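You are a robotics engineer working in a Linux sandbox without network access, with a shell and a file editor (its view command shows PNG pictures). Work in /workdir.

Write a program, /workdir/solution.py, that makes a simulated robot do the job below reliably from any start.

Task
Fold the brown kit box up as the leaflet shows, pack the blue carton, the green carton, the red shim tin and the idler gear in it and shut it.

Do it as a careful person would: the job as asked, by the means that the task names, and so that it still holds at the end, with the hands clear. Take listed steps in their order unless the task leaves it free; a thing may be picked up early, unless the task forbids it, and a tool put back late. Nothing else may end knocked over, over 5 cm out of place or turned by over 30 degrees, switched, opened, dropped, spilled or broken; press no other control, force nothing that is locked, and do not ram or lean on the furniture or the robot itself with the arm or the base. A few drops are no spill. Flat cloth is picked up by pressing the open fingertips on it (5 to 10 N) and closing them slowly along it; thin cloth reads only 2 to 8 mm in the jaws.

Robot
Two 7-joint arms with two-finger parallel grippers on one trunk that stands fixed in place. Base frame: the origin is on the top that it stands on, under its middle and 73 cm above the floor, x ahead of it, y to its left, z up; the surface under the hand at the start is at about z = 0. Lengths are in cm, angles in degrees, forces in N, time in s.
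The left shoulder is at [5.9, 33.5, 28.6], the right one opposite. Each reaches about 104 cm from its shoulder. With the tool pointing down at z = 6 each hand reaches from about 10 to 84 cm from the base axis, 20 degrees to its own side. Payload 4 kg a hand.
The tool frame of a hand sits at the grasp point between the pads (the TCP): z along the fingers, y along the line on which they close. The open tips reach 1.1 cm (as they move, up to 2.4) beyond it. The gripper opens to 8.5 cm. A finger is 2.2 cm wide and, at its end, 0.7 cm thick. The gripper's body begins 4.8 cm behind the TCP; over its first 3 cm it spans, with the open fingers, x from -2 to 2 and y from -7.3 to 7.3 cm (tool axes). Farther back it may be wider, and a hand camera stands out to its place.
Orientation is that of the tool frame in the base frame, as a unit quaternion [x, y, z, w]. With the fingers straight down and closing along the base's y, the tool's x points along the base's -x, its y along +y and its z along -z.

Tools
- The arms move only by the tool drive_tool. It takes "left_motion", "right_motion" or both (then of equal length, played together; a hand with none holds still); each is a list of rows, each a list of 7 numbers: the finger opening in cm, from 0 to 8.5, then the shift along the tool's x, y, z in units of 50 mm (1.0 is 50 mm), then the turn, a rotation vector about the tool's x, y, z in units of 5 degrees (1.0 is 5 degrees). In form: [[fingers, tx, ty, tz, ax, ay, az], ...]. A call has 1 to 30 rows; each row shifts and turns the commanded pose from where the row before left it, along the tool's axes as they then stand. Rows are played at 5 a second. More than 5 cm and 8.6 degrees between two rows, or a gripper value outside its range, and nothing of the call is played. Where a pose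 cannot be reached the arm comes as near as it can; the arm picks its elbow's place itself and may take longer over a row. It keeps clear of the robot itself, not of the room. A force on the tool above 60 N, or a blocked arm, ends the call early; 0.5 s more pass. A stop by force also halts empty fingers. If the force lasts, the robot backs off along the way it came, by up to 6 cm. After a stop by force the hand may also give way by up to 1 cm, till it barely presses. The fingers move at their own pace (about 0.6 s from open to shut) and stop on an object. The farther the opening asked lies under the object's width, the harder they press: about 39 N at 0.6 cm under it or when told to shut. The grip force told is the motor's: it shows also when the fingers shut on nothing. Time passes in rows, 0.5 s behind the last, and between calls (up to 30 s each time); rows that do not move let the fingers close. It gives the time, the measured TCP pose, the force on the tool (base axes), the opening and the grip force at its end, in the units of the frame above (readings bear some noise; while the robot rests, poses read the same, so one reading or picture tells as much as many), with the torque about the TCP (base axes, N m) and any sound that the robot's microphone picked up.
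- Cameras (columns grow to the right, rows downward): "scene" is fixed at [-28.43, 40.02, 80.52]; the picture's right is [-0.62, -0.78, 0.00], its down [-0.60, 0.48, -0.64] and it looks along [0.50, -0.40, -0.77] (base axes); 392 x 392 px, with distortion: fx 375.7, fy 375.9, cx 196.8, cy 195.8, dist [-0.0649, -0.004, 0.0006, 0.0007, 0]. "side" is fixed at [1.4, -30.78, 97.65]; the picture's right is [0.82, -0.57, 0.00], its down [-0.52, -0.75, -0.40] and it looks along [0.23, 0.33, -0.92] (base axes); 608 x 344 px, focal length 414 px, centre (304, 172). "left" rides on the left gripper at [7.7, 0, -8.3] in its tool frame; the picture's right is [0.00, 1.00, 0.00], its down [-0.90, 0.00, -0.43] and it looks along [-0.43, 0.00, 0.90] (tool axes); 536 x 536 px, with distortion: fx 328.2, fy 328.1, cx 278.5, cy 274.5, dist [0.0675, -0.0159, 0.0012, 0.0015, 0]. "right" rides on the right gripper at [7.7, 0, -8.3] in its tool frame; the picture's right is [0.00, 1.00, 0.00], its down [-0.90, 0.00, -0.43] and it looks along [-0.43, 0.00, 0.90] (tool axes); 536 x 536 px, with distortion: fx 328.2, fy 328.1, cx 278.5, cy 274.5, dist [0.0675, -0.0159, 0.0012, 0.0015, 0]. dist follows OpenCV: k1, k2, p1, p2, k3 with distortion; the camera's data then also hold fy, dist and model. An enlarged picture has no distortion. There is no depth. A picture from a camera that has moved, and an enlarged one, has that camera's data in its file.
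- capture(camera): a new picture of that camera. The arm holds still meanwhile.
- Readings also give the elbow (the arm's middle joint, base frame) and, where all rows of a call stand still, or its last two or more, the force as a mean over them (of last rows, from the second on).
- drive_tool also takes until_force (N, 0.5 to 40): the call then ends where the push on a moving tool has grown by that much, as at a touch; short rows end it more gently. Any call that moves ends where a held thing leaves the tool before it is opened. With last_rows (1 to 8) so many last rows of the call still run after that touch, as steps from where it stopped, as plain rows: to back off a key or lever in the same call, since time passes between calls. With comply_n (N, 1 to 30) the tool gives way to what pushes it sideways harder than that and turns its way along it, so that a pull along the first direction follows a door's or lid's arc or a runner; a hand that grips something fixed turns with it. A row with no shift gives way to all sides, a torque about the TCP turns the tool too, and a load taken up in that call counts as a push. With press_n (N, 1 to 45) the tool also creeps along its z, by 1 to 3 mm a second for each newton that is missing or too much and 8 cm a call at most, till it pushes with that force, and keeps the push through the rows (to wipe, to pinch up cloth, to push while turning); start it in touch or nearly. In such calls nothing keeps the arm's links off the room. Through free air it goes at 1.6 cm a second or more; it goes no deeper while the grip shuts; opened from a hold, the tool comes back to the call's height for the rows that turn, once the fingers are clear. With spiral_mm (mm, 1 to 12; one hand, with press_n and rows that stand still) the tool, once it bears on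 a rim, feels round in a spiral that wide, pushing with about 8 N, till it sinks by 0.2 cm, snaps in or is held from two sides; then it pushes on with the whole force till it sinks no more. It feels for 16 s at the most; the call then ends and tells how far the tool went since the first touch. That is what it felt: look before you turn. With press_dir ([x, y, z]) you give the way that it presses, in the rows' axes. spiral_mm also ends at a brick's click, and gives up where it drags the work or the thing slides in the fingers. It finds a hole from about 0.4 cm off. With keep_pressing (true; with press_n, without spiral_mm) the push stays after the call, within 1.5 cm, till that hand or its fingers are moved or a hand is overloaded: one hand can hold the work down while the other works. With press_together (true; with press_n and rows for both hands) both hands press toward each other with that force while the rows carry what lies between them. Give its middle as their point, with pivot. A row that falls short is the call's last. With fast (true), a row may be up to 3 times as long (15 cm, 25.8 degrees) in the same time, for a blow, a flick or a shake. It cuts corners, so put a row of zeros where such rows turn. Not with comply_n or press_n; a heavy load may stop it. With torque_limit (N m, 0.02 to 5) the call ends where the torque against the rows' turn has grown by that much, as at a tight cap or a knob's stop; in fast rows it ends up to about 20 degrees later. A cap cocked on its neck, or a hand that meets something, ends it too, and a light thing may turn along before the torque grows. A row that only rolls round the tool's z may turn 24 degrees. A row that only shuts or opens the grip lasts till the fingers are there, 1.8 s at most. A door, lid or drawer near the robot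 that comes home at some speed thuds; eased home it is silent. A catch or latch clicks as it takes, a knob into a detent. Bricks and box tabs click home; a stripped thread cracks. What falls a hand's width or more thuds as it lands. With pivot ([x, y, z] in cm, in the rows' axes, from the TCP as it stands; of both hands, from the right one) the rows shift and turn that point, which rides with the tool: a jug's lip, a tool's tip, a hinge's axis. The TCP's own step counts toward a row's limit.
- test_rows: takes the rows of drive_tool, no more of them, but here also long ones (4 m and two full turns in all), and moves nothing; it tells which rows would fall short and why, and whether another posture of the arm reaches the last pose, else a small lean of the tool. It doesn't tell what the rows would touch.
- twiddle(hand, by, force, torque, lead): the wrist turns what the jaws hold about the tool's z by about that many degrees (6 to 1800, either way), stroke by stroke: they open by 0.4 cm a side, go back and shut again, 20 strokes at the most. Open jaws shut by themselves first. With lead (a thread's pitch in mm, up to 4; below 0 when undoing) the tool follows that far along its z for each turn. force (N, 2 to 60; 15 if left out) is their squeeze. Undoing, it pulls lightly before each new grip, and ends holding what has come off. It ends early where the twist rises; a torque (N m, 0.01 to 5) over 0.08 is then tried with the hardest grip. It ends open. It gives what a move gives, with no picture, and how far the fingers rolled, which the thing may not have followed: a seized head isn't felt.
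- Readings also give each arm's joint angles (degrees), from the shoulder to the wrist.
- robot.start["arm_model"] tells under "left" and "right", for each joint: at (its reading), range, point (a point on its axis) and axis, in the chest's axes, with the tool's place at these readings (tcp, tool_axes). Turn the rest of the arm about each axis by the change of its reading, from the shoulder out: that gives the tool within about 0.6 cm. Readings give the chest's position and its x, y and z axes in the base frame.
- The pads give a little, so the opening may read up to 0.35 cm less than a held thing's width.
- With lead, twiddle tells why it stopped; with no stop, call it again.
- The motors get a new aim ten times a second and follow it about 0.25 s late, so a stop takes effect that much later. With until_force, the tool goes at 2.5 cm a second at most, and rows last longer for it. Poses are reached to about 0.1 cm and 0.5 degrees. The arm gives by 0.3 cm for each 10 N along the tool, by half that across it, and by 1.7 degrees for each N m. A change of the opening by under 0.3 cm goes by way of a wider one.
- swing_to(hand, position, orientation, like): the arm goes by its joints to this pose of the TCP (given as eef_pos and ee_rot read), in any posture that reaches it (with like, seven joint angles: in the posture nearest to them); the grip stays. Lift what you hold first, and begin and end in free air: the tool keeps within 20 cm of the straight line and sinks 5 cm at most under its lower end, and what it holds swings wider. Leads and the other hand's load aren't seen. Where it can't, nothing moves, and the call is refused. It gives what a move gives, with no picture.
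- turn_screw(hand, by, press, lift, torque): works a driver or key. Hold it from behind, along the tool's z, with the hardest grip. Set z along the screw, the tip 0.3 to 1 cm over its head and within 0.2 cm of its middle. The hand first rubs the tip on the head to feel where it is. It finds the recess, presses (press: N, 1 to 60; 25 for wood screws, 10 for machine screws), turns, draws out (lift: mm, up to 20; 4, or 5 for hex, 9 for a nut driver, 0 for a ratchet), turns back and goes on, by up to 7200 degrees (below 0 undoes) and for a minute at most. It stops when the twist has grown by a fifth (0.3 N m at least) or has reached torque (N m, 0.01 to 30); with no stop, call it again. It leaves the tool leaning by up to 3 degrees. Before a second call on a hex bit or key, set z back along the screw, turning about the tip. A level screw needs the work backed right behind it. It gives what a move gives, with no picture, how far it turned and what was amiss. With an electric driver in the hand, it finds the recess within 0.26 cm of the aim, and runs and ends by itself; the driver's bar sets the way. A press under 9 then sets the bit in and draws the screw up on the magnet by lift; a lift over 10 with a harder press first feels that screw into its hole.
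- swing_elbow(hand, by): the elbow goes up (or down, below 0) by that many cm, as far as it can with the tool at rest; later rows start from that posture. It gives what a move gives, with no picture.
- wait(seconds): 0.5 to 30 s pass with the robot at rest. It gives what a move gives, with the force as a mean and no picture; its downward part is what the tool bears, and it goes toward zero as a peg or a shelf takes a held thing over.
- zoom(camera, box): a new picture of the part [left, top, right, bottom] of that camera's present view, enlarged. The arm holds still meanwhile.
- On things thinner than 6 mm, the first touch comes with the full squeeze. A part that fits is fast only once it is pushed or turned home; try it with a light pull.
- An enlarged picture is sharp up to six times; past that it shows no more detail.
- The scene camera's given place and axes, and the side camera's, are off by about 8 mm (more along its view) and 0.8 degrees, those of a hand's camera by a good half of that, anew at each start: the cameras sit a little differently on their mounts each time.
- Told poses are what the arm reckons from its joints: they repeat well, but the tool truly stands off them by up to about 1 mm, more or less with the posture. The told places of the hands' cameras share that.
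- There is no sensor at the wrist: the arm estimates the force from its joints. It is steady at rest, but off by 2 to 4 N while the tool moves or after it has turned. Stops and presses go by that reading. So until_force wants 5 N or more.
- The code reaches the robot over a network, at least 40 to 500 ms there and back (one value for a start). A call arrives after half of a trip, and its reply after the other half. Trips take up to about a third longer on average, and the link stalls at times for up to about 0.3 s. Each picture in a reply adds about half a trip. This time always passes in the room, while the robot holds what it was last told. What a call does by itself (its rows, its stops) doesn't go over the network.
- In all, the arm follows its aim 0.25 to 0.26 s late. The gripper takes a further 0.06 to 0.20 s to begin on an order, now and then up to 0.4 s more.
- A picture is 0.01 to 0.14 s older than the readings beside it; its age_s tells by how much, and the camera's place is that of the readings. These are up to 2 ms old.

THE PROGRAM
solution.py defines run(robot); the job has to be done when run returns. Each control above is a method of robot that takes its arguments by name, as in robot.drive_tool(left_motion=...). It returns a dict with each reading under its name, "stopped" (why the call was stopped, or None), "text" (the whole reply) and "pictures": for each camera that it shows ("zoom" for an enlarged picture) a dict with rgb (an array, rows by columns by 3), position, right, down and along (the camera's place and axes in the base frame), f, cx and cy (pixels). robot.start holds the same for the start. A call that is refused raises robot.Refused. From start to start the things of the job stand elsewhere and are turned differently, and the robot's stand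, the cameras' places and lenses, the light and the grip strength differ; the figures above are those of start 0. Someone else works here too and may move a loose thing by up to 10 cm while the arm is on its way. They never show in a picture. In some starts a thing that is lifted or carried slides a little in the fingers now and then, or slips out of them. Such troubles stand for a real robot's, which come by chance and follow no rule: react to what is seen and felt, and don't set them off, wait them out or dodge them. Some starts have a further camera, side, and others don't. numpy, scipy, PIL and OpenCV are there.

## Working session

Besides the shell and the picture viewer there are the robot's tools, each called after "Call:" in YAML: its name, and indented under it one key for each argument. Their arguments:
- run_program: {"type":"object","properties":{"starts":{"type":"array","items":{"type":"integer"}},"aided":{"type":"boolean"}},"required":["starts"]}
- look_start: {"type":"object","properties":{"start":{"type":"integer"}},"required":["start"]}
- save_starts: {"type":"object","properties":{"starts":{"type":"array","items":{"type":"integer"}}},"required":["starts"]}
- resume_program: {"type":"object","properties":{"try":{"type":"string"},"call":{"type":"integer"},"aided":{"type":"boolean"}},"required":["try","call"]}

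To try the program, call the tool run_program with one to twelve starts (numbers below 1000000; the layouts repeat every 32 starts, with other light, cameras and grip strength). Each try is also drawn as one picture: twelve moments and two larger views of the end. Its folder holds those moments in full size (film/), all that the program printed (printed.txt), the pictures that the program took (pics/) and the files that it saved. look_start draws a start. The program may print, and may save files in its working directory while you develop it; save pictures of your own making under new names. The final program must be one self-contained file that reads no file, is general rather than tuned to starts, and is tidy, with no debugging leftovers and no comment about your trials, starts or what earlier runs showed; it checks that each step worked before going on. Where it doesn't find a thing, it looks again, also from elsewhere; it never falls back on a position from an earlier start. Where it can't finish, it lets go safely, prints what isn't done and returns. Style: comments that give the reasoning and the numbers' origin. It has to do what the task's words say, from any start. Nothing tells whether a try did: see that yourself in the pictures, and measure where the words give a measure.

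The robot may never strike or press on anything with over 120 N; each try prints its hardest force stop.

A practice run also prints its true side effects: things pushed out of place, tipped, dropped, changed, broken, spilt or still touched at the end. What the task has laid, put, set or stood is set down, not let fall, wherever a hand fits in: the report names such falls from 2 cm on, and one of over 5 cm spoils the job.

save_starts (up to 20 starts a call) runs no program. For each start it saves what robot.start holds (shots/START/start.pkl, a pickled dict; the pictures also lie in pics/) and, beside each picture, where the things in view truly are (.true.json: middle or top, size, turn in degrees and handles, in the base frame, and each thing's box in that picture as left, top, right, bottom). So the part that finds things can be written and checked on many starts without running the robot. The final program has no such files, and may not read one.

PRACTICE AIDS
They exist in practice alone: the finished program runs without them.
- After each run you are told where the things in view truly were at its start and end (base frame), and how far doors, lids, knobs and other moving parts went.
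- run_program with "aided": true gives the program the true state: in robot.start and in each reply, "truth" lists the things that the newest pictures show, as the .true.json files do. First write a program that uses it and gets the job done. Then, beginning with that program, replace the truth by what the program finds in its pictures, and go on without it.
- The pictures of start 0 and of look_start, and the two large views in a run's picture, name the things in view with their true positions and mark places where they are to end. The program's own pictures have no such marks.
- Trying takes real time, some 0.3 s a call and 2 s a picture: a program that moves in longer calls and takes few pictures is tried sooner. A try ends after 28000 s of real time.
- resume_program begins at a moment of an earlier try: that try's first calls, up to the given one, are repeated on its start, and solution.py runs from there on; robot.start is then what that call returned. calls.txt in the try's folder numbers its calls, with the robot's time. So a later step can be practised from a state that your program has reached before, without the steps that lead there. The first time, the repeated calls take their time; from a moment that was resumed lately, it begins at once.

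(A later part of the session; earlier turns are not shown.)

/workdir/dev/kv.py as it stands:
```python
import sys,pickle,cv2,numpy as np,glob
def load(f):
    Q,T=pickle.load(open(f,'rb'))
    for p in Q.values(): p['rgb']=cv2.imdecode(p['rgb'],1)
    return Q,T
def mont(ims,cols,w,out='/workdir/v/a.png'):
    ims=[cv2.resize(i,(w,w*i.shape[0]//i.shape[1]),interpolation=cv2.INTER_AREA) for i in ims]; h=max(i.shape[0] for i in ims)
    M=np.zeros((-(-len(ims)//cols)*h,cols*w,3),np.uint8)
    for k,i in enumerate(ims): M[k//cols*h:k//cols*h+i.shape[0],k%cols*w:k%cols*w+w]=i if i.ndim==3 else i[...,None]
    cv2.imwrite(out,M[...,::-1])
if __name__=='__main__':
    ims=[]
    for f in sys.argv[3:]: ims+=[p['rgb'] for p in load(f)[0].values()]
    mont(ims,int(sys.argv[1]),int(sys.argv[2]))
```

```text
truly, at the start (base frame, cm): brown kit box middle [21.7, 2.9, 0.2], turned 85.0 degrees; blue carton middle [26.4, -20.5, 1.0], turned -8.0 degrees; brown kit box inside top [21.5, 2.9, 0.3], turned 85.0 degrees; green carton middle [20.2, -34.4, 0.9], turned 174.0 degrees; red shim tin middle [29.9, 25.8, 0.9], turned 73.0 degrees; idler gear middle [18.6, 24.3, 0.9], turned -168.0 degrees; brown kit box right front ear middle [31.9, 13.4, 0.2], turned to -0.0 degrees (shut 90.0, open 0.0); brown kit box left front ear middle [30.0, -9.1, 0.2], turned to -0.0 degrees (shut 90.0, open 0.0); brown kit box inner wall middle [35.7, 1.8, 0.2], turned to 0.0 degrees (shut 90.0, open 0.0); brown kit box right side middle [22.6, 14.2, 0.2], turned to 0.0 degrees (shut 90.0, open 0.0); brown kit box wall top middle [33.2, 2.0, 0.2], turned to -0.0 degrees (shut 90.0, open 0.0); brown kit box front wall middle [30.7, 2.2, 0.2], turned to -0.0 degrees (shut 90.0, open 0.0); brown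 kit box left side middle [20.8, -8.4, 0.2], turned to 0.0 degrees (shut 90.0, open 0.0); brown kit box right back ear middle [13.6, 14.9, 0.2], turned to 0.0 degrees (shut 90.0, open 0.0)
truly, at the end (base frame, cm): brown kit box middle [30.5, 0.1, 0.2], turned 90.0 degrees; blue carton middle [29.9, -21.9, 1.0], turned 0.0 degrees; brown kit box inside top [30.3, 0.1, 0.3], turned 90.0 degrees; green carton middle [28.7, -9.2, 5.3], turned 178.0 degrees; red shim tin middle [29.9, 25.8, 0.9], turned 73.0 degrees; idler gear middle [18.6, 24.3, 0.9], turned -168.0 degrees; brown kit box right front ear middle [37.1, 6.6, 2.3], turned to 89.5 degrees (shut 90.0, open 0.0); brown kit box left front ear middle [37.1, -6.4, 2.3], turned to 89.5 degrees (shut 90.0, open 0.0); brown kit box right side middle [30.5, 9.2, 2.3], turned to 89.0 degrees (shut 90.0, open 0.0); brown kit box left side middle [30.5, -9.1, 2.3], turned to 89.0 degrees (shut 90.0, open 0.0); brown kit box wall top middle [37.1, 0.1, 4.5], turned to 85.3 degrees (shut 90.0, open 0.0); brown kit box inner wall middle [36.7, 0.1, 2.4], turned to 93.7 degrees (shut 90.0, open 0.0); brown kit box front wall middle [37.4, 0.1, 2.3], turned to 89.3 degrees (shut 90.0, open 0.0); brown kit box left back ear middle [24.0, -6.7, 2.3], turned to 90.5 degrees (shut 90.0, open 0.0); brown kit box right back ear middle [23.8, 6.8, 2.3], turned to 86.9 degrees (shut 90.0, open 0.0); brown kit box left lid wing middle [16.2, -8.5, 8.4], turned to 95.7 degrees (shut 90.0, open 0.0)
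truly, parts that move: brown kit box right front ear turns from 90 (shut) to 0 (open) degrees: -0 at the start, -70.1 to 160 on the way, 89.5 at the end; brown kit box left front ear turns from 90 (shut) to 0 (open) degrees: -0 at the start, -63.9 to 161.5 on the way, 89.5 at the end; brown kit box inner wall turns from 90 (shut) to 0 (open) degrees: 0 at the start, 0 to 111.4 on the way, 93.7 at the end; brown kit box right side turns from 90 (shut) to 0 (open) degrees: 0 at the start, 0 to 158.2 on the way, 89 at the end; brown kit box wall top turns from 90 (shut) to 0 (open) degrees: -0 at the start, -0 to 97.1 on the way, 85.3 at the end; brown kit box front wall turns from 90 (shut) to 0 (open) degrees: -0 at the start, -0 to 90.7 on the way, 89.3 at the end; brown kit box left side turns from 90 (shut) to 0 (open) degrees: 0 at the start, 0 to 156.3 on the way, 89 at the end; brown kit box right back ear turns from 90 (shut) to 0 (open) degrees: 0 at the start, -70 to 159.7 on the way, 86.9 at the end

start 38: the program ran to its end; ended at 1164 s after 645 calls; force stops 0; side effects: idler gear was let fall 4 cm into its place; picture: runs/082_start38/film.png
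truly, at the start (base frame, cm): brown kit box middle [21.3, 6.9, 0.2], turned 117.0 degrees; blue carton middle [26.3, -24.2, 1.0], turned -150.0 degrees; brown kit box inside top [21.1, 6.8, 0.3], turned 117.0 degrees; green carton middle [16.2, -19.1, 0.9], turned -9.0 degrees; red shim tin middle [19.0, 40.1, 0.9], turned 144.0 degrees; idler gear middle [16.2, 24.0, 0.9], turned 72.0 degrees; brown kit box left front ear middle [34.7, 1.1, 0.2], turned to -0.0 degrees (shut 90.0, open 0.0); brown kit box left side middle [26.4, -3.2, 0.2], turned to 0.0 degrees (shut 90.0, open 0.0); brown kit box wall top middle [31.5, 12.2, 0.2], turned to -0.0 degrees (shut 90.0, open 0.0); brown kit box front wall middle [29.3, 11.0, 0.2], turned to -0.0 degrees (shut 90.0, open 0.0); brown kit box inner wall middle [33.7, 13.3, 0.2], turned to 0.0 degrees (shut 90.0, open 0.0); brown kit box left back ear middle [18.4, -7.3, 0.2], turned to 0.0 degrees (shut 90.0, open 0.0); brown kit box back wall middle [13.2, 2.7, 0.2], turned to -0.0 degrees (shut 90.0, open 0.0); brown kit box right front ear middle [24.3, 21.2, 0.2], turned to -0.0 degrees (shut 90.0, open 0.0); brown kit box right side middle [16.1, 16.9, 0.2], turned to 0.0 degrees (shut 90.0, open 0.0); brown kit box left lid wing middle [10.1, -10.5, 0.2], turned to 0.0 degrees (shut 90.0, open 0.0)
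truly, at the end (base frame, cm): brown kit box middle [30.8, -1.1, 0.2], turned 110.0 degrees; blue carton middle [31.7, 3.2, 1.3], turned 20.0 degrees; brown kit box inside top [30.7, -1.2, 0.3], turned 110.0 degrees; green carton middle [34.8, -4.0, 1.2], turned 21.0 degrees; red shim tin middle [26.8, 1.2, 1.2], turned 125.0 degrees; idler gear middle [29.5, -5.7, 1.2], turned -96.0 degrees; brown kit box left lid wing middle [33.3, -9.3, 2.7], turned to 95.8 degrees (shut 90.0, open 0.0); brown kit box right front ear middle [34.9, 7.2, 2.3], turned to 89.5 degrees (shut 90.0, open 0.0); brown kit box left side middle [33.9, -9.7, 2.3], turned to 91.7 degrees (shut 90.0, open 0.0); brown kit box wall top middle [37.1, 1.1, 4.5], turned to 85.3 degrees (shut 90.0, open 0.0); brown kit box left front ear middle [39.2, -4.9, 2.2], turned to 89.6 degrees (shut 90.0, open 0.0); brown kit box front wall middle [37.4, 1.2, 2.3], turned to 89.3 degrees (shut 90.0, open 0.0); brown kit box inner wall middle [36.7, 1.0, 2.4], turned to 93.7 degrees (shut 90.0, open 0.0); brown kit box lid flap middle [36.3, 0.8, 2.5], turned to 85.6 degrees (shut 90.0, open 0.0); brown kit box right lid wing middle [27.5, 6.8, 2.7], turned to 94.2 degrees (shut 90.0, open 0.0); brown kit box right side middle [27.8, 7.5, 2.3], turned to 89.5 degrees (shut 90.0, open 0.0)
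truly, parts that move: brown kit box left front ear turns from 90 (shut) to 0 (open) degrees: -0 at the start, -68.1 to 161.2 on the way, 89.6 at the end; brown kit box left side turns from 90 (shut) to 0 (open) degrees: 0 at the start, -0.1 to 157.6 on the way, 91.7 at the end; brown kit box wall top turns from 90 (shut) to 0 (open) degrees: -0 at the start, -0 to 97.5 on the way, 85.3 at the end; brown kit box front wall turns from 90 (shut) to 0 (open) degrees: -0 at the start, -0.5 to 90.7 on the way, 89.3 at the end; brown kit box inner wall turns from 90 (shut) to 0 (open) degrees: 0 at the start, 0 to 113 on the way, 93.7 at the end; brown kit box left back ear turns from 90 (shut) to 0 (open) degrees: 0 at the start, -68.1 to 163.4 on the way, 89.4 at the end; brown kit box back wall turns from 90 (shut) to 0 (open) degrees: -0 at the start, -0.6 to 90.6 on the way, 87.1 at the end; brown kit box right front ear turns from 90 (shut) to 0 (open) degrees: -0 at the start, -69.7 to 158.5 on the way, 89.5 at the end

start 39: the program ran to its end; ended at 1010 s after 573 calls; force stops 0; side effects: kit seal was dropped, not set down; green carton was let fall 6 cm into its place; picture: runs/082_start39/film.png
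truly, at the start (base frame, cm): brown kit box middle [19.3, -0.8, 0.2], turned 87.0 degrees; blue carton middle [35.2, -20.1, 1.0], turned 27.0 degrees; brown kit box inside top [19.1, -0.8, 0.3], turned 87.0 degrees; green carton middle [23.6, -30.5, 0.9], turned -146.0 degrees; red shim tin middle [29.3, 23.1, 0.9], turned 43.0 degrees; idler gear middle [19.9, 20.2, 0.9], turned 143.0 degrees; brown kit box right front ear middle [29.1, 10.1, 0.2], turned to -0.0 degrees (shut 90.0, open 0.0); brown kit box inner wall middle [33.3, -1.4, 0.2], turned to 0.0 degrees (shut 90.0, open 0.0); brown kit box wall top middle [30.8, -1.3, 0.2], turned to -0.0 degrees (shut 90.0, open 0.0); brown kit box front wall middle [28.3, -1.2, 0.2], turned to -0.0 degrees (shut 90.0, open 0.0); brown kit box right side middle [19.8, 10.5, 0.2], turned to 0.0 degrees (shut 90.0, open 0.0); brown kit box left front ear middle [28.0, -12.5, 0.2], turned to -0.0 degrees (shut 90.0, open 0.0); brown kit box right back ear middle [10.8, 10.9, 0.2], turned to 0.0 degrees (shut 90.0, open 0.0); brown kit box left side middle [18.8, -12.1, 0.2], turned to 0.0 degrees (shut 90.0, open 0.0); brown kit box back wall middle [10.2, -0.4, 0.2], turned to -0.0 degrees (shut 90.0, open 0.0)
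truly, at the end (base frame, cm): brown kit box middle [30.9, -1.2, 0.2], turned 110.0 degrees; blue carton middle [32.0, 3.1, 1.3], turned -71.0 degrees; brown kit box inside top [30.8, -1.3, 0.3], turned 110.0 degrees; green carton middle [29.2, -5.4, 1.2], turned -71.0 degrees; red shim tin middle [34.7, -3.8, 1.2], turned -104.0 degrees; idler gear middle [26.9, 1.5, 1.2], turned -114.0 degrees; brown kit box left lid wing middle [33.4, -9.4, 2.8], turned to 94.7 degrees (shut 90.0, open 0.0); brown kit box right front ear middle [35.0, 7.1, 2.3], turned to 89.5 degrees (shut 90.0, open 0.0); brown kit box left side middle [34.0, -9.8, 2.3], turned to 89.3 degrees (shut 90.0, open 0.0); brown kit box wall top middle [37.2, 1.0, 4.5], turned to 85.1 degrees (shut 90.0, open 0.0); brown kit box left front ear middle [39.3, -5.1, 2.3], turned to 89.5 degrees (shut 90.0, open 0.0); brown kit box lid flap middle [36.4, 0.7, 2.7], turned to 86.4 degrees (shut 90.0, open 0.0); brown kit box front wall middle [37.5, 1.1, 2.3], turned to 89.3 degrees (shut 90.0, open 0.0); brown kit box right lid wing middle [27.6, 6.8, 2.8], turned to 91.3 degrees (shut 90.0, open 0.0); brown kit box inner wall middle [36.8, 0.9, 2.4], turned to 93.9 degrees (shut 90.0, open 0.0); brown kit box right side middle [27.9, 7.4, 2.3], turned to 89.1 degrees (shut 90.0, open 0.0)
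truly, parts that move: brown kit box right front ear turns from 90 (shut) to 0 (open) degrees: -0 at the start, -68.1 to 159.8 on the way, 89.5 at the end; brown kit box inner wall turns from 90 (shut) to 0 (open) degrees: 0 at the start, 0 to 110.7 on the way, 93.9 at the end; brown kit box wall top turns from 90 (shut) to 0 (open) degrees: -0 at the start, -0 to 97.6 on the way, 85.1 at the end; brown kit box front wall turns from 90 (shut) to 0 (open) degrees: -0 at the start, -0 to 90.7 on the way, 89.3 at the end; brown kit box right side turns from 90 (shut) to 0 (open) degrees: 0 at the start, 0 to 157.6 on the way, 89.1 at the end; brown kit box left front ear turns from 90 (shut) to 0 (open) degrees: -0 at the start, -69.6 to 159.7 on the way, 89.5 at the end; brown kit box right back ear turns from 90 (shut) to 0 (open) degrees: 0 at the start, -68 to 164.4 on the way, 89.3 at the end; brown kit box left side turns from 90 (shut) to 0 (open) degrees: 0 at the start, 0 to 158 on the way, 89.3 at the end

start 40: the program ran to its end; ended at 930 s after 532 calls; force stops 0; side effects: none; picture: runs/082_start40/film.png
truly, at the start (base frame, cm): brown kit box middle [21.9, 2.2, 0.2], turned 111.0 degrees; blue carton middle [18.3, -19.4, 1.0], turned -120.0 degrees; brown kit box inside top [21.8, 2.1, 0.3], turned 111.0 degrees; green carton middle [27.8, -21.5, 0.9], turned 135.0 degrees; red shim tin middle [16.4, 31.6, 0.9], turned -37.0 degrees; idler gear middle [13.5, 21.3, 0.9], turned -60.0 degrees; brown kit box left front ear middle [34.7, -5.0, 0.2], turned to -0.0 degrees (shut 90.0, open 0.0); brown kit box left side middle [26.0, -8.4, 0.2], turned to 0.0 degrees (shut 90.0, open 0.0); brown kit box right front ear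 middle [26.5, 16.1, 0.2], turned to -0.0 degrees (shut 90.0, open 0.0); brown kit box front wall middle [30.4, 5.5, 0.2], turned to -0.0 degrees (shut 90.0, open 0.0); brown kit box wall top middle [32.7, 6.4, 0.2], turned to -0.0 degrees (shut 90.0, open 0.0); brown kit box inner wall middle [35.0, 7.2, 0.2], turned to 0.0 degrees (shut 90.0, open 0.0); brown kit box left back ear middle [17.6, -11.6, 0.2], turned to 0.0 degrees (shut 90.0, open 0.0); brown kit box back wall middle [13.4, -1.1, 0.2], turned to -0.0 degrees (shut 90.0, open 0.0); brown kit box right side middle [17.8, 12.7, 0.2], turned to 0.0 degrees (shut 90.0, open 0.0); brown kit box left lid wing middle [9.0, -13.9, 0.2], turned to 0.0 degrees (shut 90.0, open 0.0)
truly, at the end (base frame, cm): brown kit box middle [30.9, -1.1, 0.2], turned 110.0 degrees; blue carton middle [34.4, -3.7, 1.3], turned 109.0 degrees; brown kit box inside top [30.7, -1.2, 0.3], turned 110.0 degrees; green carton middle [32.1, 3.1, 1.2], turned 110.0 degrees; red shim tin middle [29.0, -5.7, 1.2], turned 115.0 degrees; idler gear middle [26.6, 1.4, 1.2], turned 125.0 degrees; brown kit box left lid wing middle [33.3, -9.3, 2.7], turned to 94.7 degrees (shut 90.0, open 0.0); brown kit box right front ear middle [34.9, 7.2, 2.3], turned to 89.5 degrees (shut 90.0, open 0.0); brown kit box left side middle [34.0, -9.7, 2.3], turned to 89.2 degrees (shut 90.0, open 0.0); brown kit box wall top middle [37.1, 1.1, 4.5], turned to 83.9 degrees (shut 90.0, open 0.0); brown kit box left front ear middle [39.3, -5.0, 2.3], turned to 89.5 degrees (shut 90.0, open 0.0); brown kit box front wall middle [37.4, 1.2, 2.3], turned to 89.3 degrees (shut 90.0, open 0.0); brown kit box lid flap middle [36.3, 0.8, 2.5], turned to 85.8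 degrees (shut 90.0, open 0.0); brown kit box inner wall middle [36.8, 1.0, 2.4], turned to 95.1 degrees (shut 90.0, open 0.0); brown kit box right lid wing middle [27.6, 6.8, 2.7], turned to 94.3 degrees (shut 90.0, open 0.0); brown kit box right side middle [27.8, 7.6, 2.3], turned to 89.2 degrees (shut 90.0, open 0.0)
truly, parts that move: brown kit box left front ear turns from 90 (shut) to 0 (open) degrees: -0 at the start, -69.4 to 161.8 on the way, 89.5 at the end; brown kit box left side turns from 90 (shut) to 0 (open) degrees: 0 at the start, -0.1 to 158 on the way, 89.2 at the end; brown kit box right front ear turns from 90 (shut) to 0 (open) degrees: -0 at the start, -71.3 to 160.5 on the way, 89.5 at the end; brown kit box front wall turns from 90 (shut) to 0 (open) degrees: -0 at the start, -0 to 90.7 on the way, 89.3 at the end; brown kit box wall top turns from 90 (shut) to 0 (open) degrees: -0 at the start, -0 to 95 on the way, 83.9 at the end; brown kit box inner wall turns from 90 (shut) to 0 (open) degrees: 0 at the start, 0 to 110.5 on the way, 95.1 at the end; brown kit box left back ear turns from 90 (shut) to 0 (open) degrees: 0 at the start, -69.4 to 166.5 on the way, 89.5 at the end; brown kit box back wall turns from 90 (shut) to 0 (open) degrees: -0 at the start, -0.7 to 90.6 on the way, 87.1 at the end

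start 41: the program ran to its end; ended at 717 s after 393 calls; force stops 0; side effects: kit seal was dropped, not set down; green carton was let fall 6 cm into its place; picture: runs/082_start41/film.png
truly, at the start (base frame, cm): brown kit box middle [25.7, 3.5, 0.2], turned 103.0 degrees; blue carton middle [36.7, -13.2, 1.0], turned -58.0 degrees; brown kit box inside top [25.6, 3.5, 0.3], turned 103.0 degrees; green carton middle [26.5, -24.9, 0.9], turned -163.0 degrees; red shim tin middle [25.1, 35.2, 0.9], turned 176.0 degrees; idler gear middle [21.2, 21.8, 0.9], turned 155.0 degrees; brown kit box left front ear middle [37.3, -5.4, 0.2], turned to -0.0 degrees (shut 90.0, open 0.0); brown kit box left side middle [28.3, -7.5, 0.2], turned to 0.0 degrees (shut 90.0, open 0.0); brown kit box inner wall middle [39.4, 6.7, 0.2], turned to -0.0 degrees (shut 90.0, open 0.0); brown kit box wall top middle [37.0, 6.1, 0.2], turned to -0.0 degrees (shut 90.0, open 0.0); brown kit box front wall middle [34.6, 5.6, 0.2], turned to -0.0 degrees (shut 90.0, open 0.0); brown kit box right front ear middle [32.2, 16.6, 0.2], turned to -0.0 degrees (shut 90.0, open 0.0); brown kit box left back ear middle [19.5, -9.5, 0.2], turned to 0.0 degrees (shut 90.0, open 0.0); brown kit box right side middle [23.2, 14.5, 0.2], turned to 0.0 degrees (shut 90.0, open 0.0); brown kit box back wall middle [16.9, 1.5, 0.2], turned to -0.0 degrees (shut 90.0, open 0.0); brown kit box left lid wing middle [10.6, -10.6, 0.2], turned to 0.0 degrees (shut 90.0, open 0.0)
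truly, at the end (base frame, cm): brown kit box middle [30.7, 0.2, 0.2], turned 90.0 degrees; blue carton middle [30.0, 25.1, 1.0], turned -90.0 degrees; brown kit box inside top [30.5, 0.2, 0.3], turned 90.0 degrees; green carton middle [32.9, -5.2, 1.2], turned -176.0 degrees; red shim tin middle [27.6, 3.8, 1.2], turned 35.0 degrees; idler gear middle [27.3, -3.6, 1.2], turned -109.0 degrees; brown kit box left front ear middle [37.3, -6.3, 2.3], turned to 89.5 degrees (shut 90.0, open 0.0); brown kit box left side middle [30.7, -9.0, 2.3], turned to 89.0 degrees (shut 90.0, open 0.0); brown kit box wall top middle [37.3, 0.1, 4.5], turned to 85.7 degrees (shut 90.0, open 0.0); brown kit box right front ear middle [37.3, 6.6, 2.3], turned to 89.5 degrees (shut 90.0, open 0.0); brown kit box right side middle [30.8, 9.3, 2.3], turned to 89.2 degrees (shut 90.0, open 0.0); brown kit box inner wall middle [36.9, 0.1, 2.4], turned to 93.3 degrees (shut 90.0, open 0.0); brown kit box front wall middle [37.7, 0.1, 2.3], turned to 89.3 degrees (shut 90.0, open 0.0); brown kit box left lid wing middle [16.5, -8.4, 8.5], turned to 93.4 degrees (shut 90.0, open 0.0); brown kit box left back ear middle [24.1, -6.5, 2.3], turned to 89.0 degrees (shut 90.0, open 0.0); brown kit box right back ear middle [24.1, 6.9, 2.3], turned to 88.9 degrees (shut 90.0, open 0.0)
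truly, parts that move: brown kit box left front ear turns from 90 (shut) to 0 (open) degrees: -0 at the start, -70.6 to 159.4 on the way, 89.5 at the end; brown kit box left side turns from 90 (shut) to 0 (open) degrees: 0 at the start, 0 to 158.3 on the way, 89 at the end; brown kit box inner wall turns from 90 (shut) to 0 (open) degrees: -0 at the start, -0 to 110.3 on the way, 93.3 at the end; brown kit box wall top turns from 90 (shut) to 0 (open) degrees: -0 at the start, -0 to 96.7 on the way, 85.7 at the end; brown kit box front wall turns from 90 (shut) to 0 (open) degrees: -0 at the start, -0 to 90.6 on the way, 89.3 at the end; brown kit box right front ear turns from 90 (shut) to 0 (open) degrees: -0 at the start, -69.3 to 160.3 on the way, 89.5 at the end; brown kit box left back ear turns from 90 (shut) to 0 (open) degrees: 0 at the start, -70.6 to 163.5 on the way, 89 at the end; brown kit box right side turns from 90 (shut) to 0 (open) degrees: 0 at the start, 0 to 157.9 on the way, 89.2 at the end

start 42: the program ran to its end; ended at 743 s after 461 calls; force stops 0; side effects: none; picture: runs/082_start42/film.png
truly, at the start (base frame, cm): brown kit box middle [24.1, 2.4, 0.2], turned 88.0 degrees; blue carton middle [30.8, -18.4, 1.0], turned -50.0 degrees; brown kit box inside top [24.0, 2.4, 0.3], turned 88.0 degrees; green carton middle [11.0, -22.6, 0.9], turned 148.0 degrees; red shim tin middle [33.1, 19.8, 0.9], turned -100.0 degrees; idler gear middle [24.4, 21.4, 0.9], turned -47.0 degrees; brown kit box left front ear middle [33.1, -9.1, 0.2], turned to -0.0 degrees (shut 90.0, open 0.0); brown kit box inner wall middle [38.1, 2.1, 0.2], turned to 0.0 degrees (shut 90.0, open 0.0); brown kit box wall top middle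 [35.7, 2.1, 0.2], turned to -0.0 degrees (shut 90.0, open 0.0); brown kit box left side middle [23.8, -8.9, 0.2], turned to 0.0 degrees (shut 90.0, open 0.0); brown kit box front wall middle [33.2, 2.2, 0.2], turned to -0.0 degrees (shut 90.0, open 0.0); brown kit box right front ear middle [33.7, 13.5, 0.2], turned to -0.0 degrees (shut 90.0, open 0.0); brown kit box right side middle [24.4, 13.7, 0.2], turned to 0.0 degrees (shut 90.0, open 0.0); brown kit box left back ear middle [14.8, -8.6, 0.2], turned to 0.0 degrees (shut 90.0, open 0.0); brown kit box back wall middle [15.1, 2.7, 0.2], turned to -0.0 degrees (shut 90.0, open 0.0); brown kit box right back ear middle [15.4, 14.0, 0.2], turned to 0.0 degrees (shut 90.0, open 0.0)
truly, at the end (base frame, cm): brown kit box middle [30.8, 0.3, 0.2], turned 90.0 degrees; blue carton middle [30.4, -18.7, 1.0], turned -54.0 degrees; brown kit box inside top [30.6, 0.3, 0.3], turned 90.0 degrees; green carton middle [27.8, -3.6, 1.2], turned -180.0 degrees; red shim tin middle [33.1, 19.8, 0.9], turned -100.0 degrees; idler gear middle [32.3, 18.1, 3.8], turned 127.0 degrees; brown kit box right lid wing middle [16.1, 8.9, 8.1], turned to 95.5 degrees (shut 90.0, open 0.0); brown kit box left lid wing middle [16.1, -8.2, 8.1], turned to 95.2 degrees (shut 90.0, open 0.0); brown kit box right side middle [30.8, 9.5, 2.3], turned to 89.2 degrees (shut 90.0, open 0.0); brown kit box left side middle [30.8, -8.9, 2.3], turned to 89.2 degrees (shut 90.0, open 0.0); brown kit box right back ear middle [24.1, 7.0, 2.3], turned to 86.9 degrees (shut 90.0, open 0.0); brown kit box left back ear middle [24.2, -6.4, 2.3], turned to 89.6 degrees (shut 90.0, open 0.0); brown kit box lid flap middle [10.0, 0.3, 12.2], turned to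 44.8 degrees (shut 90.0, open 0.0); brown kit box right front ear middle [37.4, 6.8, 2.3], turned to 89.5 degrees (shut 90.0, open 0.0); brown kit box lid middle [15.4, 0.3, 6.7], turned to -0.4 degrees (shut 90.0, open 0.0); brown kit box left front ear middle [37.4, -6.2, 2.3], turned to 89.5 degrees (shut 90.0, open 0.0)
truly, parts that move: brown kit box left front ear turns from 90 (shut) to 0 (open) degrees: -0 at the start, -69.2 to 160 on the way, 89.5 at the end; brown kit box inner wall turns from 90 (shut) to 0 (open) degrees: 0 at the start, 0 to 113.3 on the way, 88 at the end; brown kit box wall top turns from 90 (shut) to 0 (open) degrees: -0 at the start, -0 to 98.3 on the way, 91 at the end; brown kit box left side turns from 90 (shut) to 0 (open) degrees: 0 at the start, 0 to 157.9 on the way, 89.2 at the end; brown kit box front wall turns from 90 (shut) to 0 (open) degrees: -0 at the start, -0 to 90.7 on the way, 89.3 at the end; brown kit box right front ear turns from 90 (shut) to 0 (open) degrees: -0 at the start, -70.2 to 158.2 on the way, 89.5 at the end; brown kit box right side turns from 90 (shut) to 0 (open) degrees: 0 at the start, 0 to 158.2 on the way, 89.2 at the end; brown kit box left back ear turns from 90 (shut) to 0 (open) degrees: 0 at the start, -69.2 to 165.6 on the way, 89.6 at the end

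start 43: the program ran to its end; ended at 988 s after 569 calls; force stops 0; side effects: none; picture: runs/082_start43/film.png
truly, at the start (base frame, cm): brown kit box middle [25.6, 2.9, 0.2], turned 82.0 degrees; blue carton middle [30.6, -28.5, 1.0], turned -157.0 degrees; brown kit box inside top [25.4, 2.9, 0.3], turned 82.0 degrees; green carton middle [9.3, -15.0, 0.9], turned -42.0 degrees; red shim tin middle [27.8, 22.2, 0.9], turned -34.0 degrees; idler gear middle [0.2, 20.5, 0.9], turned -34.0 degrees; brown kit box right front ear middle [36.3, 12.8, 0.2], turned to -0.0 degrees (shut 90.0, open 0.0); brown kit box right side middle [27.1, 14.1, 0.2], turned to 0.0 degrees (shut 90.0, open 0.0); brown kit box inner wall middle [39.4, 0.9, 0.2], turned to -0.0 degrees (shut 90.0, open 0.0); brown kit box wall top middle [37.0, 1.3, 0.2], turned to -0.0 degrees (shut 90.0, open 0.0); brown kit box front wall middle [34.6, 1.6, 0.2], turned to -0.0 degrees (shut 90.0, open 0.0); brown kit box left front ear middle [33.2, -9.6, 0.2], turned to -0.0 degrees (shut 90.0, open 0.0); brown kit box right back ear middle [18.2, 15.3, 0.2], turned to 0.0 degrees (shut 90.0, open 0.0); brown kit box back wall middle [16.6, 4.1, 0.2], turned to -0.0 degrees (shut 90.0, open 0.0); brown kit box left side middle [24.0, -8.3, 0.2], turned to 0.0 degrees (shut 90.0, open 0.0); brown kit box right lid wing middle [9.3, 15.6, 0.2], turned to 0.0 degrees (shut 90.0, open 0.0)
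truly, at the end (base frame, cm): brown kit box middle [31.0, -1.2, 0.2], turned 109.0 degrees; blue carton middle [32.1, 3.2, 1.3], turned -161.0 degrees; brown kit box inside top [30.9, -1.3, 0.3], turned 109.0 degrees; green carton middle [26.6, 1.3, 1.2], turned 18.0 degrees; red shim tin middle [34.6, -3.8, 1.2], turned -19.0 degrees; idler gear middle [28.8, -5.7, 1.2], turned 26.0 degrees; brown kit box left lid wing middle [33.4, -9.4, 2.8], turned to 94.8 degrees (shut 90.0, open 0.0); brown kit box right front ear middle [35.1, 7.1, 2.3], turned to 89.5 degrees (shut 90.0, open 0.0); brown kit box left side middle [34.0, -9.9, 2.3], turned to 89.2 degrees (shut 90.0, open 0.0); brown kit box wall top middle [37.3, 1.0, 4.5], turned to 85.3 degrees (shut 90.0, open 0.0); brown kit box left front ear middle [39.4, -5.2, 2.3], turned to 89.5 degrees (shut 90.0, open 0.0); brown kit box right lid wing middle [27.8, 6.7, 2.8], turned to 94.6 degrees (shut 90.0, open 0.0); brown kit box front wall middle [37.6, 1.1, 2.3], turned to 89.3 degrees (shut 90.0, open 0.0); brown kit box lid flap middle [36.5, 0.7, 2.6], turned to 85.8 degrees (shut 90.0, open 0.0); brown kit box right side middle [28.0, 7.5, 2.3], turned to 89.2 degrees (shut 90.0, open 0.0); brown kit box inner wall middle [36.9, 0.8, 2.4], turned to 93.7 degrees (shut 90.0, open 0.0)
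truly, parts that move: brown kit box right front ear turns from 90 (shut) to 0 (open) degrees: -0 at the start, -69.7 to 160 on the way, 89.5 at the end; brown kit box right side turns from 90 (shut) to 0 (open) degrees: 0 at the start, 0 to 158.1 on the way, 89.2 at the end; brown kit box inner wall turns from 90 (shut) to 0 (open) degrees: -0 at the start, -0 to 108.6 on the way, 93.7 at the end; brown kit box wall top turns from 90 (shut) to 0 (open) degrees: -0 at the start, -0 to 97.4 on the way, 85.3 at the end; brown kit box front wall turns from 90 (shut) to 0 (open) degrees: -0 at the start, -0 to 90.7 on the way, 89.3 at the end; brown kit box left front ear turns from 90 (shut) to 0 (open) degrees: -0 at the start, -68.4 to 160.2 on the way, 89.5 at the end; brown kit box right back ear turns from 90 (shut) to 0 (open) degrees: 0 at the start, -69.7 to 161.2 on the way, 89.5 at the end; brown kit box back wall turns from 90 (shut) to 0 (open) degrees: -0 at the start, -0.6 to 90.6 on the way, 87.1 at the end

start 44: the program ran to its end; ended at 1043 s after 590 calls; force stops 0; side effects: none; picture: runs/082_start44/film.png
truly, at the start (base frame, cm): brown kit box middle [21.7, -7.4, 0.2], turned 119.0 degrees; blue carton middle [35.3, -24.2, 1.0], turned 86.0 degrees; brown kit box inside top [21.6, -7.5, 0.3], turned 119.0 degrees; green carton middle [22.9, -30.9, 0.9], turned 80.0 degrees; red shim tin middle [21.6, 17.3, 0.9], turned -125.0 degrees; idler gear middle [16.3, 26.4, 0.9], turned 111.0 degrees; brown kit box left front ear middle [35.3, -12.8, 0.2], turned to -0.0 degrees (shut 90.0, open 0.0); brown kit box left side middle [27.2, -17.3, 0.2], turned to 0.0 degrees (shut 90.0, open 0.0); brown kit box inner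 wall middle [34.0, -0.6, 0.2], turned to 0.0 degrees (shut 90.0, open 0.0); brown kit box wall top middle [31.9, -1.8, 0.2], turned to -0.0 degrees (shut 90.0, open 0.0); brown kit box right front ear middle [24.4, 7.0, 0.2], turned to -0.0 degrees (shut 90.0, open 0.0); brown kit box front wall middle [29.7, -3.0, 0.2], turned to -0.0 degrees (shut 90.0, open 0.0); brown kit box left back ear middle [19.3, -21.7, 0.2], turned to 0.0 degrees (shut 90.0, open 0.0); brown kit box right side middle [16.3, 2.5, 0.2], turned to 0.0 degrees (shut 90.0, open 0.0); brown kit box left lid wing middle [11.1, -25.1, 0.2], turned to 0.0 degrees (shut 90.0, open 0.0); brown kit box back wall middle [13.8, -11.8, 0.2], turned to -0.0 degrees (shut 90.0, open 0.0)
truly, at the end (base frame, cm): brown kit box middle [31.1, -1.2, 0.2], turned 109.0 degrees; blue carton middle [32.2, 3.0, 1.3], turned -161.0 degrees; brown kit box inside top [30.9, -1.3, 0.3], turned 109.0 degrees; green carton middle [26.8, 1.1, 1.2], turned 19.0 degrees; red shim tin middle [34.8, -3.9, 1.2], turned 104.0 degrees; idler gear middle [29.5, -5.7, 1.2], turned -168.0 degrees; brown kit box left lid wing middle [33.4, -9.5, 2.8], turned to 95.0 degrees (shut 90.0, open 0.0); brown kit box left side middle [34.0, -9.9, 2.3], turned to 89.2 degrees (shut 90.0, open 0.0); brown kit box wall top middle [37.3, 0.9, 4.5], turned to 84.3 degrees (shut 90.0, open 0.0); brown kit box left front ear middle [39.4, -5.2, 2.3], turned to 89.5 degrees (shut 90.0, open 0.0); brown kit box right lid wing middle [27.9, 6.7, 2.8], turned to 95.1 degrees (shut 90.0, open 0.0); brown kit box front wall middle [37.7, 1.0, 2.3], turned to 89.3 degrees (shut 90.0, open 0.0); brown kit box lid flap middle [36.6, 0.6, 2.6], turned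 to 86.1 degrees (shut 90.0, open 0.0); brown kit box right side middle [28.1, 7.5, 2.3], turned to 89.6 degrees (shut 90.0, open 0.0); brown kit box inner wall middle [37.0, 0.8, 2.4], turned to 94.7 degrees (shut 90.0, open 0.0); brown kit box left back ear middle [27.0, -9.7, 2.3], turned to 89.4 degrees (shut 90.0, open 0.0)
truly, parts that move: brown kit box left front ear turns from 90 (shut) to 0 (open) degrees: -0 at the start, -70.5 to 160.8 on the way, 89.5 at the end; brown kit box left side turns from 90 (shut) to 0 (open) degrees: 0 at the start, -0.1 to 158.3 on the way, 89.2 at the end; brown kit box inner wall turns from 90 (shut) to 0 (open) degrees: 0 at the start, 0 to 109.5 on the way, 94.7 at the end; brown kit box wall top turns from 90 (shut) to 0 (open) degrees: -0 at the start, -0 to 96.5 on the way, 84.3 at the end; brown kit box right front ear turns from 90 (shut) to 0 (open) degrees: -0 at the start, -70.9 to 160.8 on the way, 89.5 at the end; brown kit box front wall turns from 90 (shut) to 0 (open) degrees: -0 at the start, -0 to 90.6 on the way, 89.3 at the end; brown kit box left back ear turns from 90 (shut) to 0 (open) degrees: 0 at the start, -70.5 to 163.7 on the way, 89.4 at the end; brown kit box right side turns from 90 (shut) to 0 (open) degrees: 0 at the start, 0 to 158.4 on the way, 89.6 at the end

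start 114: the program ran to its end; ended at 739 s after 407 calls; force stops 0; side effects: green carton was let fall 4 cm into its place; picture: runs/082_start114/film.png
truly, at the start (base frame, cm): brown kit box middle [18.1, 2.9, 0.2], turned 103.0 degrees; blue carton middle [26.0, -28.5, 1.0], turned -41.0 degrees; brown kit box inside top [18.0, 2.9, 0.3], turned 103.0 degrees; green carton middle [18.4, -20.0, 0.9], turned -146.0 degrees; red shim tin middle [19.7, 28.6, 0.9], turned 144.0 degrees; idler gear middle [34.7, 26.7, 0.9], turned 112.0 degrees; brown kit box left front ear middle [29.7, -6.0, 0.2], turned to -0.0 degrees (shut 90.0, open 0.0); brown kit box left side middle [20.7, -8.1, 0.2], turned to 0.0 degrees (shut 90.0, open 0.0); brown kit box inner wall middle [31.8, 6.0, 0.2], turned to 0.0 degrees (shut 90.0, open 0.0); brown kit box wall top middle [29.4, 5.5, 0.2], turned to -0.0 degrees (shut 90.0, open 0.0); brown kit box front wall middle [27.0, 4.9, 0.2], turned to -0.0 degrees (shut 90.0, open 0.0); brown kit box right front ear middle [24.7, 16.0, 0.2], turned to -0.0 degrees (shut 90.0, open 0.0); brown kit box left back ear middle [11.9, -10.1, 0.2], turned to 0.0 degrees (shut 90.0, open 0.0)
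truly, at the end (base frame, cm): brown kit box middle [30.6, 0.1, 0.2], turned 90.0 degrees; blue carton middle [26.0, -28.5, 1.0], turned -41.0 degrees; brown kit box inside top [30.4, 0.1, 0.3], turned 90.0 degrees; green carton middle [28.5, 4.3, 2.5], turned 132.0 degrees; red shim tin middle [27.4, -3.6, 1.2], turned -56.0 degrees; idler gear middle [34.7, 26.7, 0.9], turned 112.0 degrees; brown kit box right front ear middle [37.2, 6.6, 2.3], turned to 89.5 degrees (shut 90.0, open 0.0); brown kit box left front ear middle [37.2, -6.4, 2.3], turned to 89.5 degrees (shut 90.0, open 0.0); brown kit box right side middle [30.6, 9.3, 2.3], turned to 89.0 degrees (shut 90.0, open 0.0); brown kit box left side middle [30.6, -9.1, 2.3], turned to 89.0 degrees (shut 90.0, open 0.0); brown kit box wall top middle [37.2, 0.1, 4.5], turned to 85.5 degrees (shut 90.0, open 0.0); brown kit box inner wall middle [36.8, 0.1, 2.4], turned to 93.6 degrees (shut 90.0, open 0.0); brown kit box front wall middle [37.5, 0.1, 2.3], turned to 89.3 degrees (shut 90.0, open 0.0); brown kit box right back ear middle [24.0, 6.8, 2.3], turned to 89.5 degrees (shut 90.0, open 0.0); brown kit box right lid wing middle [16.4, 8.6, 8.5], turned to 96.1 degrees (shut 90.0, open 0.0); brown kit box left back ear middle [24.0, -6.7, 2.3], turned to 88.9 degrees (shut 90.0, open 0.0)
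truly, parts that move: brown kit box left front ear turns from 90 (shut) to 0 (open) degrees: -0 at the start, -68.8 to 160.7 on the way, 89.5 at the end; brown kit box left side turns from 90 (shut) to 0 (open) degrees: 0 at the start, 0 to 157.8 on the way, 89 at the end; brown kit box inner wall turns from 90 (shut) to 0 (open) degrees: 0 at the start, 0 to 111.3 on the way, 93.6 at the end; brown kit box wall top turns from 90 (shut) to 0 (open) degrees: -0 at the start, -0 to 97.2 on the way, 85.5 at the end; brown kit box front wall turns from 90 (shut) to 0 (open) degrees: -0 at the start, -0 to 90.7 on the way, 89.3 at the end; brown kit box right front ear turns from 90 (shut) to 0 (open) degrees: -0 at the start, -69.7 to 160.6 on the way, 89.5 at the end; brown kit box left back ear turns from 90 (shut) to 0 (open) degrees: 0 at the start, -68.8 to 162.8 on the way, 88.9 at the end; brown kit box right side turns from 90 (shut) to 0 (open) degrees: 0 at the start, 0 to 158.1 on the way, 89 at the end
```

```bash
cd /workdir; cat > lgd <<'E'
#!/bin/bash
# drop logs: lgd RUN start [width] [lines]
for s in $2; do echo "== $s"; awk '/DROP|slipped|Error/{f=1} f' /workdir/runs/$1_start$s/log.txt | grep -v "^   STOP.*touch\|^wall\|heard" | sed 's/Trouble while trying to pack the /T /; s/ q0\.[0-9]*//; s/is_tipped/tip/; s/transfer/tr/; s/ \[30\.[0-9],[-0-9.]*,[-0-9.]*\] *$//; s/the fingers do not get round the .*/not round/; s/^#[0-9]* t[0-9]* //' | uniq | cut -c1-${3:-150} | head -${4:-40}; done
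E
chmod +x lgd; ./lgd 082 "33 34 36 37 114" 130 16
```

```text
== 33
T green carton: DROP wall
tr g e0.1 <g[-1.8,-7.7,2.5] tilt90 ? err1.4> [g[-2,-7.6]]
T green carton: the green carton is not where it should be
tr g MISS <g[-1.8,-7.7,2.5] tilt90 ? err1.5>
T green carton: the green carton is not where it should be
tr g MISS <g[-1.8,-7.7,2.5] tilt90 ? err1.3>
T green carton: the green carton is not where it should be
tr g MISS <g[-1.8,-7.7,2.5] tilt90 ? err1.1>
T green carton: the green carton is not where it should be
tr g MISS <g[-1.8,-7.7,2.5] tilt90 ? err1.4>
T green carton: the green carton is not where it should be
tr g MISS <g[-1.8,-7.7,2.5] tilt90 ? err1.3>
T green carton: the green carton is not where it should be
tr g MISS <g[-1.8,-7.7,2.5] tilt90 ? err1.5>
T green carton: the green carton is not where it should be
tr g MISS <g[-1.8,-7.7,2.5] tilt90 ? err1.3>
== 34
== 36
T red shim tin: DROP tilt
tr r e0.1 <r[-48.5,27.3,2.4] tilt87 ? err-1.0> [r[-18.2,27.2]]
Stopped: the red shim tin was not found. Not done: packing the parts, shutting the lid.
The blue carton is not packed.
The green carton is not packed.
The red shim tin is not packed.
The idler gear is not packed.
end <r[-48.5,27.3,2.4] tilt87 ? err-1.0>
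== 37
T green carton: DROP wall
   LOWQ  [30.3,-0.1,0.9] []
tr g e0.2 <g[-1.7,-9.1,5.3] tilt1 ? err3.6> [g[28.7,-9.2]]
T green carton: the green carton has moved
tr g e2.3[-1.7,-9.1] <g[-1.7,-9.1,5.3] tilt1 ? err2.3>
T green carton: the green carton has moved
   LOWQ  [30.3,-0.1,0.9] []
tr g e1.9 <g[-1.7,-9.1,5.3] tilt1 ? err1.9>
T green carton: the green carton has moved
   LOWQ  [30.3,-0.1,0.8] []
tr g e2.3[-1.7,-9.1] <g[-1.7,-9.1,5.3] tilt1 ? err2.3>
T green carton: the green carton has moved
tr g e1.9 <g[-1.7,-9.1,5.3] tilt1 ? err2.0>
T green carton: the green carton has moved
tr g e2.3[-1.7,-9.1] <g[-1.7,-9.1,5.3] tilt1 ? err2.3>
T green carton: the green carton has moved
== 114
T red shim tin: DROP tilt
tr r e0.2 <r[-1.7,19.8,0.9] tilt0 ? err0.1> [r[28.9,19.9]]
tip,tr r e0.2 r e0.1 <r[-4.4,22,0.9] tilt0  err0.1> [r[26.2,22.1]]
tr r e0.1 r e0.0[-3.1,-3.7] <r[-3.1,-3.7,1.2] tilt0  err0.1> [r[-3.2,-3.7]]
T green carton: DROP tilt
tr g e0.2 <g[-2.1,4.2,2.5] tilt90 ? err0.4> [g[-2.1,4.2]]
T green carton: the green carton is not where it should be
tr r e0.0[-3.1,-3.7] g MISS <g[-2.1,4.2,2.5] tilt90 ? err0.4>
T green carton: the green carton is not where it should be
tr r e0.1[-3.2,-3.7] g MISS <g[-2.1,4.2,2.5] tilt90 ? err0.4>
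T green carton: the green carton is not where it should be
tr r e0.1[-3.1,-3.7] g MISS <g[-2.1,4.2,2.5] tilt90 ? err0.4>
T green carton: the green carton is not where it should be
tr r e0.1[-3.1,-3.7] g MISS <g[-2,4.2,2.5] tilt90 ? err0.4>
T green carton: the green carton is not where it should be
tr r e0.1[-3.1,-3.7] g MISS <g[-2.1,4.2,2.5] tilt90 ? err0.4>
```

```bash
cd /workdir && tail -12 runs/082_start34/log.txt | cut -c1-160; ./lgd 082 "41 42" 170 40 | grep -v "^The "; grep -c DROP runs/082*/log.txt | tr '\n' ' '; ./lgd 082 39 170 40 | grep -A6 "green carton: DROP"
```

```text
#144 t317 fold_flap q0.95 [30.7,-1.7,20] lid=0 flap=44 be-=86
#154 t331 carry q0.87 [30.7,-0.2,0] top=86 inner=93 back=41
Trouble while trying to pack the blue carton: the blue carton has moved
   NOTE 166 right hand out of reach, approached as far as the arm can: row 17 (row 17: joint 6, 7 at its end (1 is at the shoulder); short by 0.5 cm and 8.0 deg
#166 t354 transfer b e0.0 [b[10.6,-23.4]] [30.7,-0.2,0] 
Stopped: a pose is out of reach. Not done: packing the parts, shutting the lid.
The blue carton is not packed.
The green carton is not packed.
The red shim tin is not packed.
The idler gear is not packed.
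#170 t357 end [30.7,-0.2,0] 
wall 530
== 41
T idler gear: DROP wall
tr i e0.4 <i[-0.8,6,1.2] tilt0 ? err0.4> [i[-1,5.9]]
tip,tr i e0.1[-0.8,6] i e0.1 <i[-12.4,21.8,0.9] tilt0  err0.1> [i[18.3,22]]
tr i e0.1 i e0.5[-3.2,-3.7] <i[-3.2,-3.7,1.2] tilt0  err0.5> [i[-3.4,-3.8]]
T red shim tin: DROP tilt
tr r e0.2 <r[-4.3,1.9,1.2] tilt0 ? err0.5> [r[-4.4,1.8]]
tip,tr i e0.4[-3.3,-3.7] r e0.2[-4.3,1.9] r e0.2 <r[-4.6,34,0.9] tilt0  err0.2> [r[26.2,34.1]]
T red shim tin: the red shim tin is not squarely in the fingers
tr r e0.2 <r[-3,42.8,0.9] tilt0  err9.0> [r[27.8,42.9]]
T red shim tin: the red shim tin has moved
tr r e0.2 <r[-3,42.8,0.9] tilt0  err0.2>
tr r e0.2 i e0.4[-3.2,-3.7] r e0.2[-3,3.7] <r[-3,3.7,1.2] tilt0  err0.3> [r[-3.1,3.6]]
T green carton: DROP wall
tr g e0.2 <g[2.3,-5.4,1.2] tilt0 ? err0.4> [g[2.1,-5.5]]
   STOP 383 stopped in row 3 (right hand): the held thing left the tool
T green carton: not round
   NOTE 389 right hand out of reach, approached as far as the arm can: row 20 (row 20: joint 6, 7 at its end (1 is at the shoulder); short by 0.6 cm and 8.0 degrees)
tip,tr i e0.5[-3.3,-3.7] r e0.2[-3,3.7] g e0.2[2.3,-5.4] <g[2.4,-5.3,1.2] tilt0 ? err0.3>
Stopped: a pose is out of reach. Not done: packing the parts, shutting the lid.
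end <g[2.4,-5.3,1.2] tilt0 ? err0.3>
== 42
T green carton: DROP tilt
   LOWQ  [30.7,0.2,0.6] []
tr g e0.1 <g[3.6,-20.9,2.2] tilt25 ? err0.3> [g[34.5,-20.6]] [30.8,0.3,0] top=91 inner=88 back=38
   LOWQ  [30.7,0.2,0.6] []
tip,lay_flat,tr g e0.3 g e0.2 g e0.1 <g[-4.5,31,0.9] tilt0 ? err0.1> [g[25.9,31.2]]
   LOWQ  [30.7,0.2,0.5] []
tip,tr g e0.2 g e0.2 <g[-4.2,30.8,0.9] tilt0  err0.2>
   LOWQ  [30.7,0.2,-0.1] []
tr g e0.2 g e0.3[-2.9,-3.8] <g[-2.9,-3.8,1.2] tilt0  err0.3> [g[-3,-3.9]]
T idler gear: DROP tilt
tr i e0.4 <i[1.7,17.9,3.8] tilt89 ? err42.0> [i[32.3,18.1]]
T idler gear: the idler gear is not where it should be
   LOWQ  [30.7,0.2,0.5] []
tr i MISS <i[1.7,17.9,3.8] tilt89 ? err13.0>
T idler gear: the idler gear is not where it should be
   LOWQ  [30.7,0.2,0.6] []
tr i MISS <i[1.8,17.8,3.8] tilt89 ? err13.1>
T idler gear: the idler gear is not where it should be
   LOWQ  [30.7,0.2,0.6] []
tr i MISS <i[1.8,17.9,3.8] tilt89 ? err33.6>
T idler gear: the idler gear is not where it should be
   LOWQ  [30.7,0.2,0.6] []
tr i MISS <i[1.8,17.9,3.8] tilt89 ? err12.9>
T idler gear: the idler gear is not where it should be
   LOWQ  [30.7,0.2,0.6] []
tr i MISS <i[1.8,17.9,3.8] tilt89 ? err-1.0>
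Stopped: the idler gear was not found. Not done: packing the parts, shutting the lid.
end <i[1.8,17.9,3.8] tilt89 ? err-1.0>
runs/082_start114/log.txt:2 runs/082_start33/log.txt:1 runs/082_start34/log.txt:0 runs/082_start36/log.txt:1 runs/082_start37/log.txt:1 runs/082_start38/log.txt:4 runs/082_start39/log.txt:4 runs/082_start40/log.txt:4 runs/082_start41/log.txt:3 runs/082_start42/log.txt:2 runs/082_start43/log.txt:4 runs/082_start44/log.txt:4 T green carton: DROP wall
tr g e0.3 <g[-2.6,-5.1,1.2] tilt0 ? err0.6> [g[-2.6,-5]]
tip,tr g e0.2[-2.6,-5.1] g e0.1 <g[-10.1,-22.6,0.9] tilt0  err0.1> [g[20.2,-22.5]]
tr g e0.3 g e0.1[-3,-3.5] <g[-3,-3.4,1.2] tilt0  err0.0> [g[-3,-3.3]]
T idler gear: DROP tilt
tr i e0.2 <i[5.3,12.5,0.9] tilt180 ? err0.2> [i[35.9,12.5]]
tip,tr i e0.2 i e0.2 <i[-8.2,-21.9,0.9] tilt180  err0.2> [i[22.1,-21.8]]
```

```bash
cd /workdir && python3 dev/kv.py 4 300 $(ls runs/082_start33/k*pin* | tail -2) $(ls runs/082_start114/k*pin* | tail -2) $(ls runs/082_start37/k*pin* | tail -2) $(ls runs/082_start42/k*pin* | tail -2)
```

```text
(no output)
```

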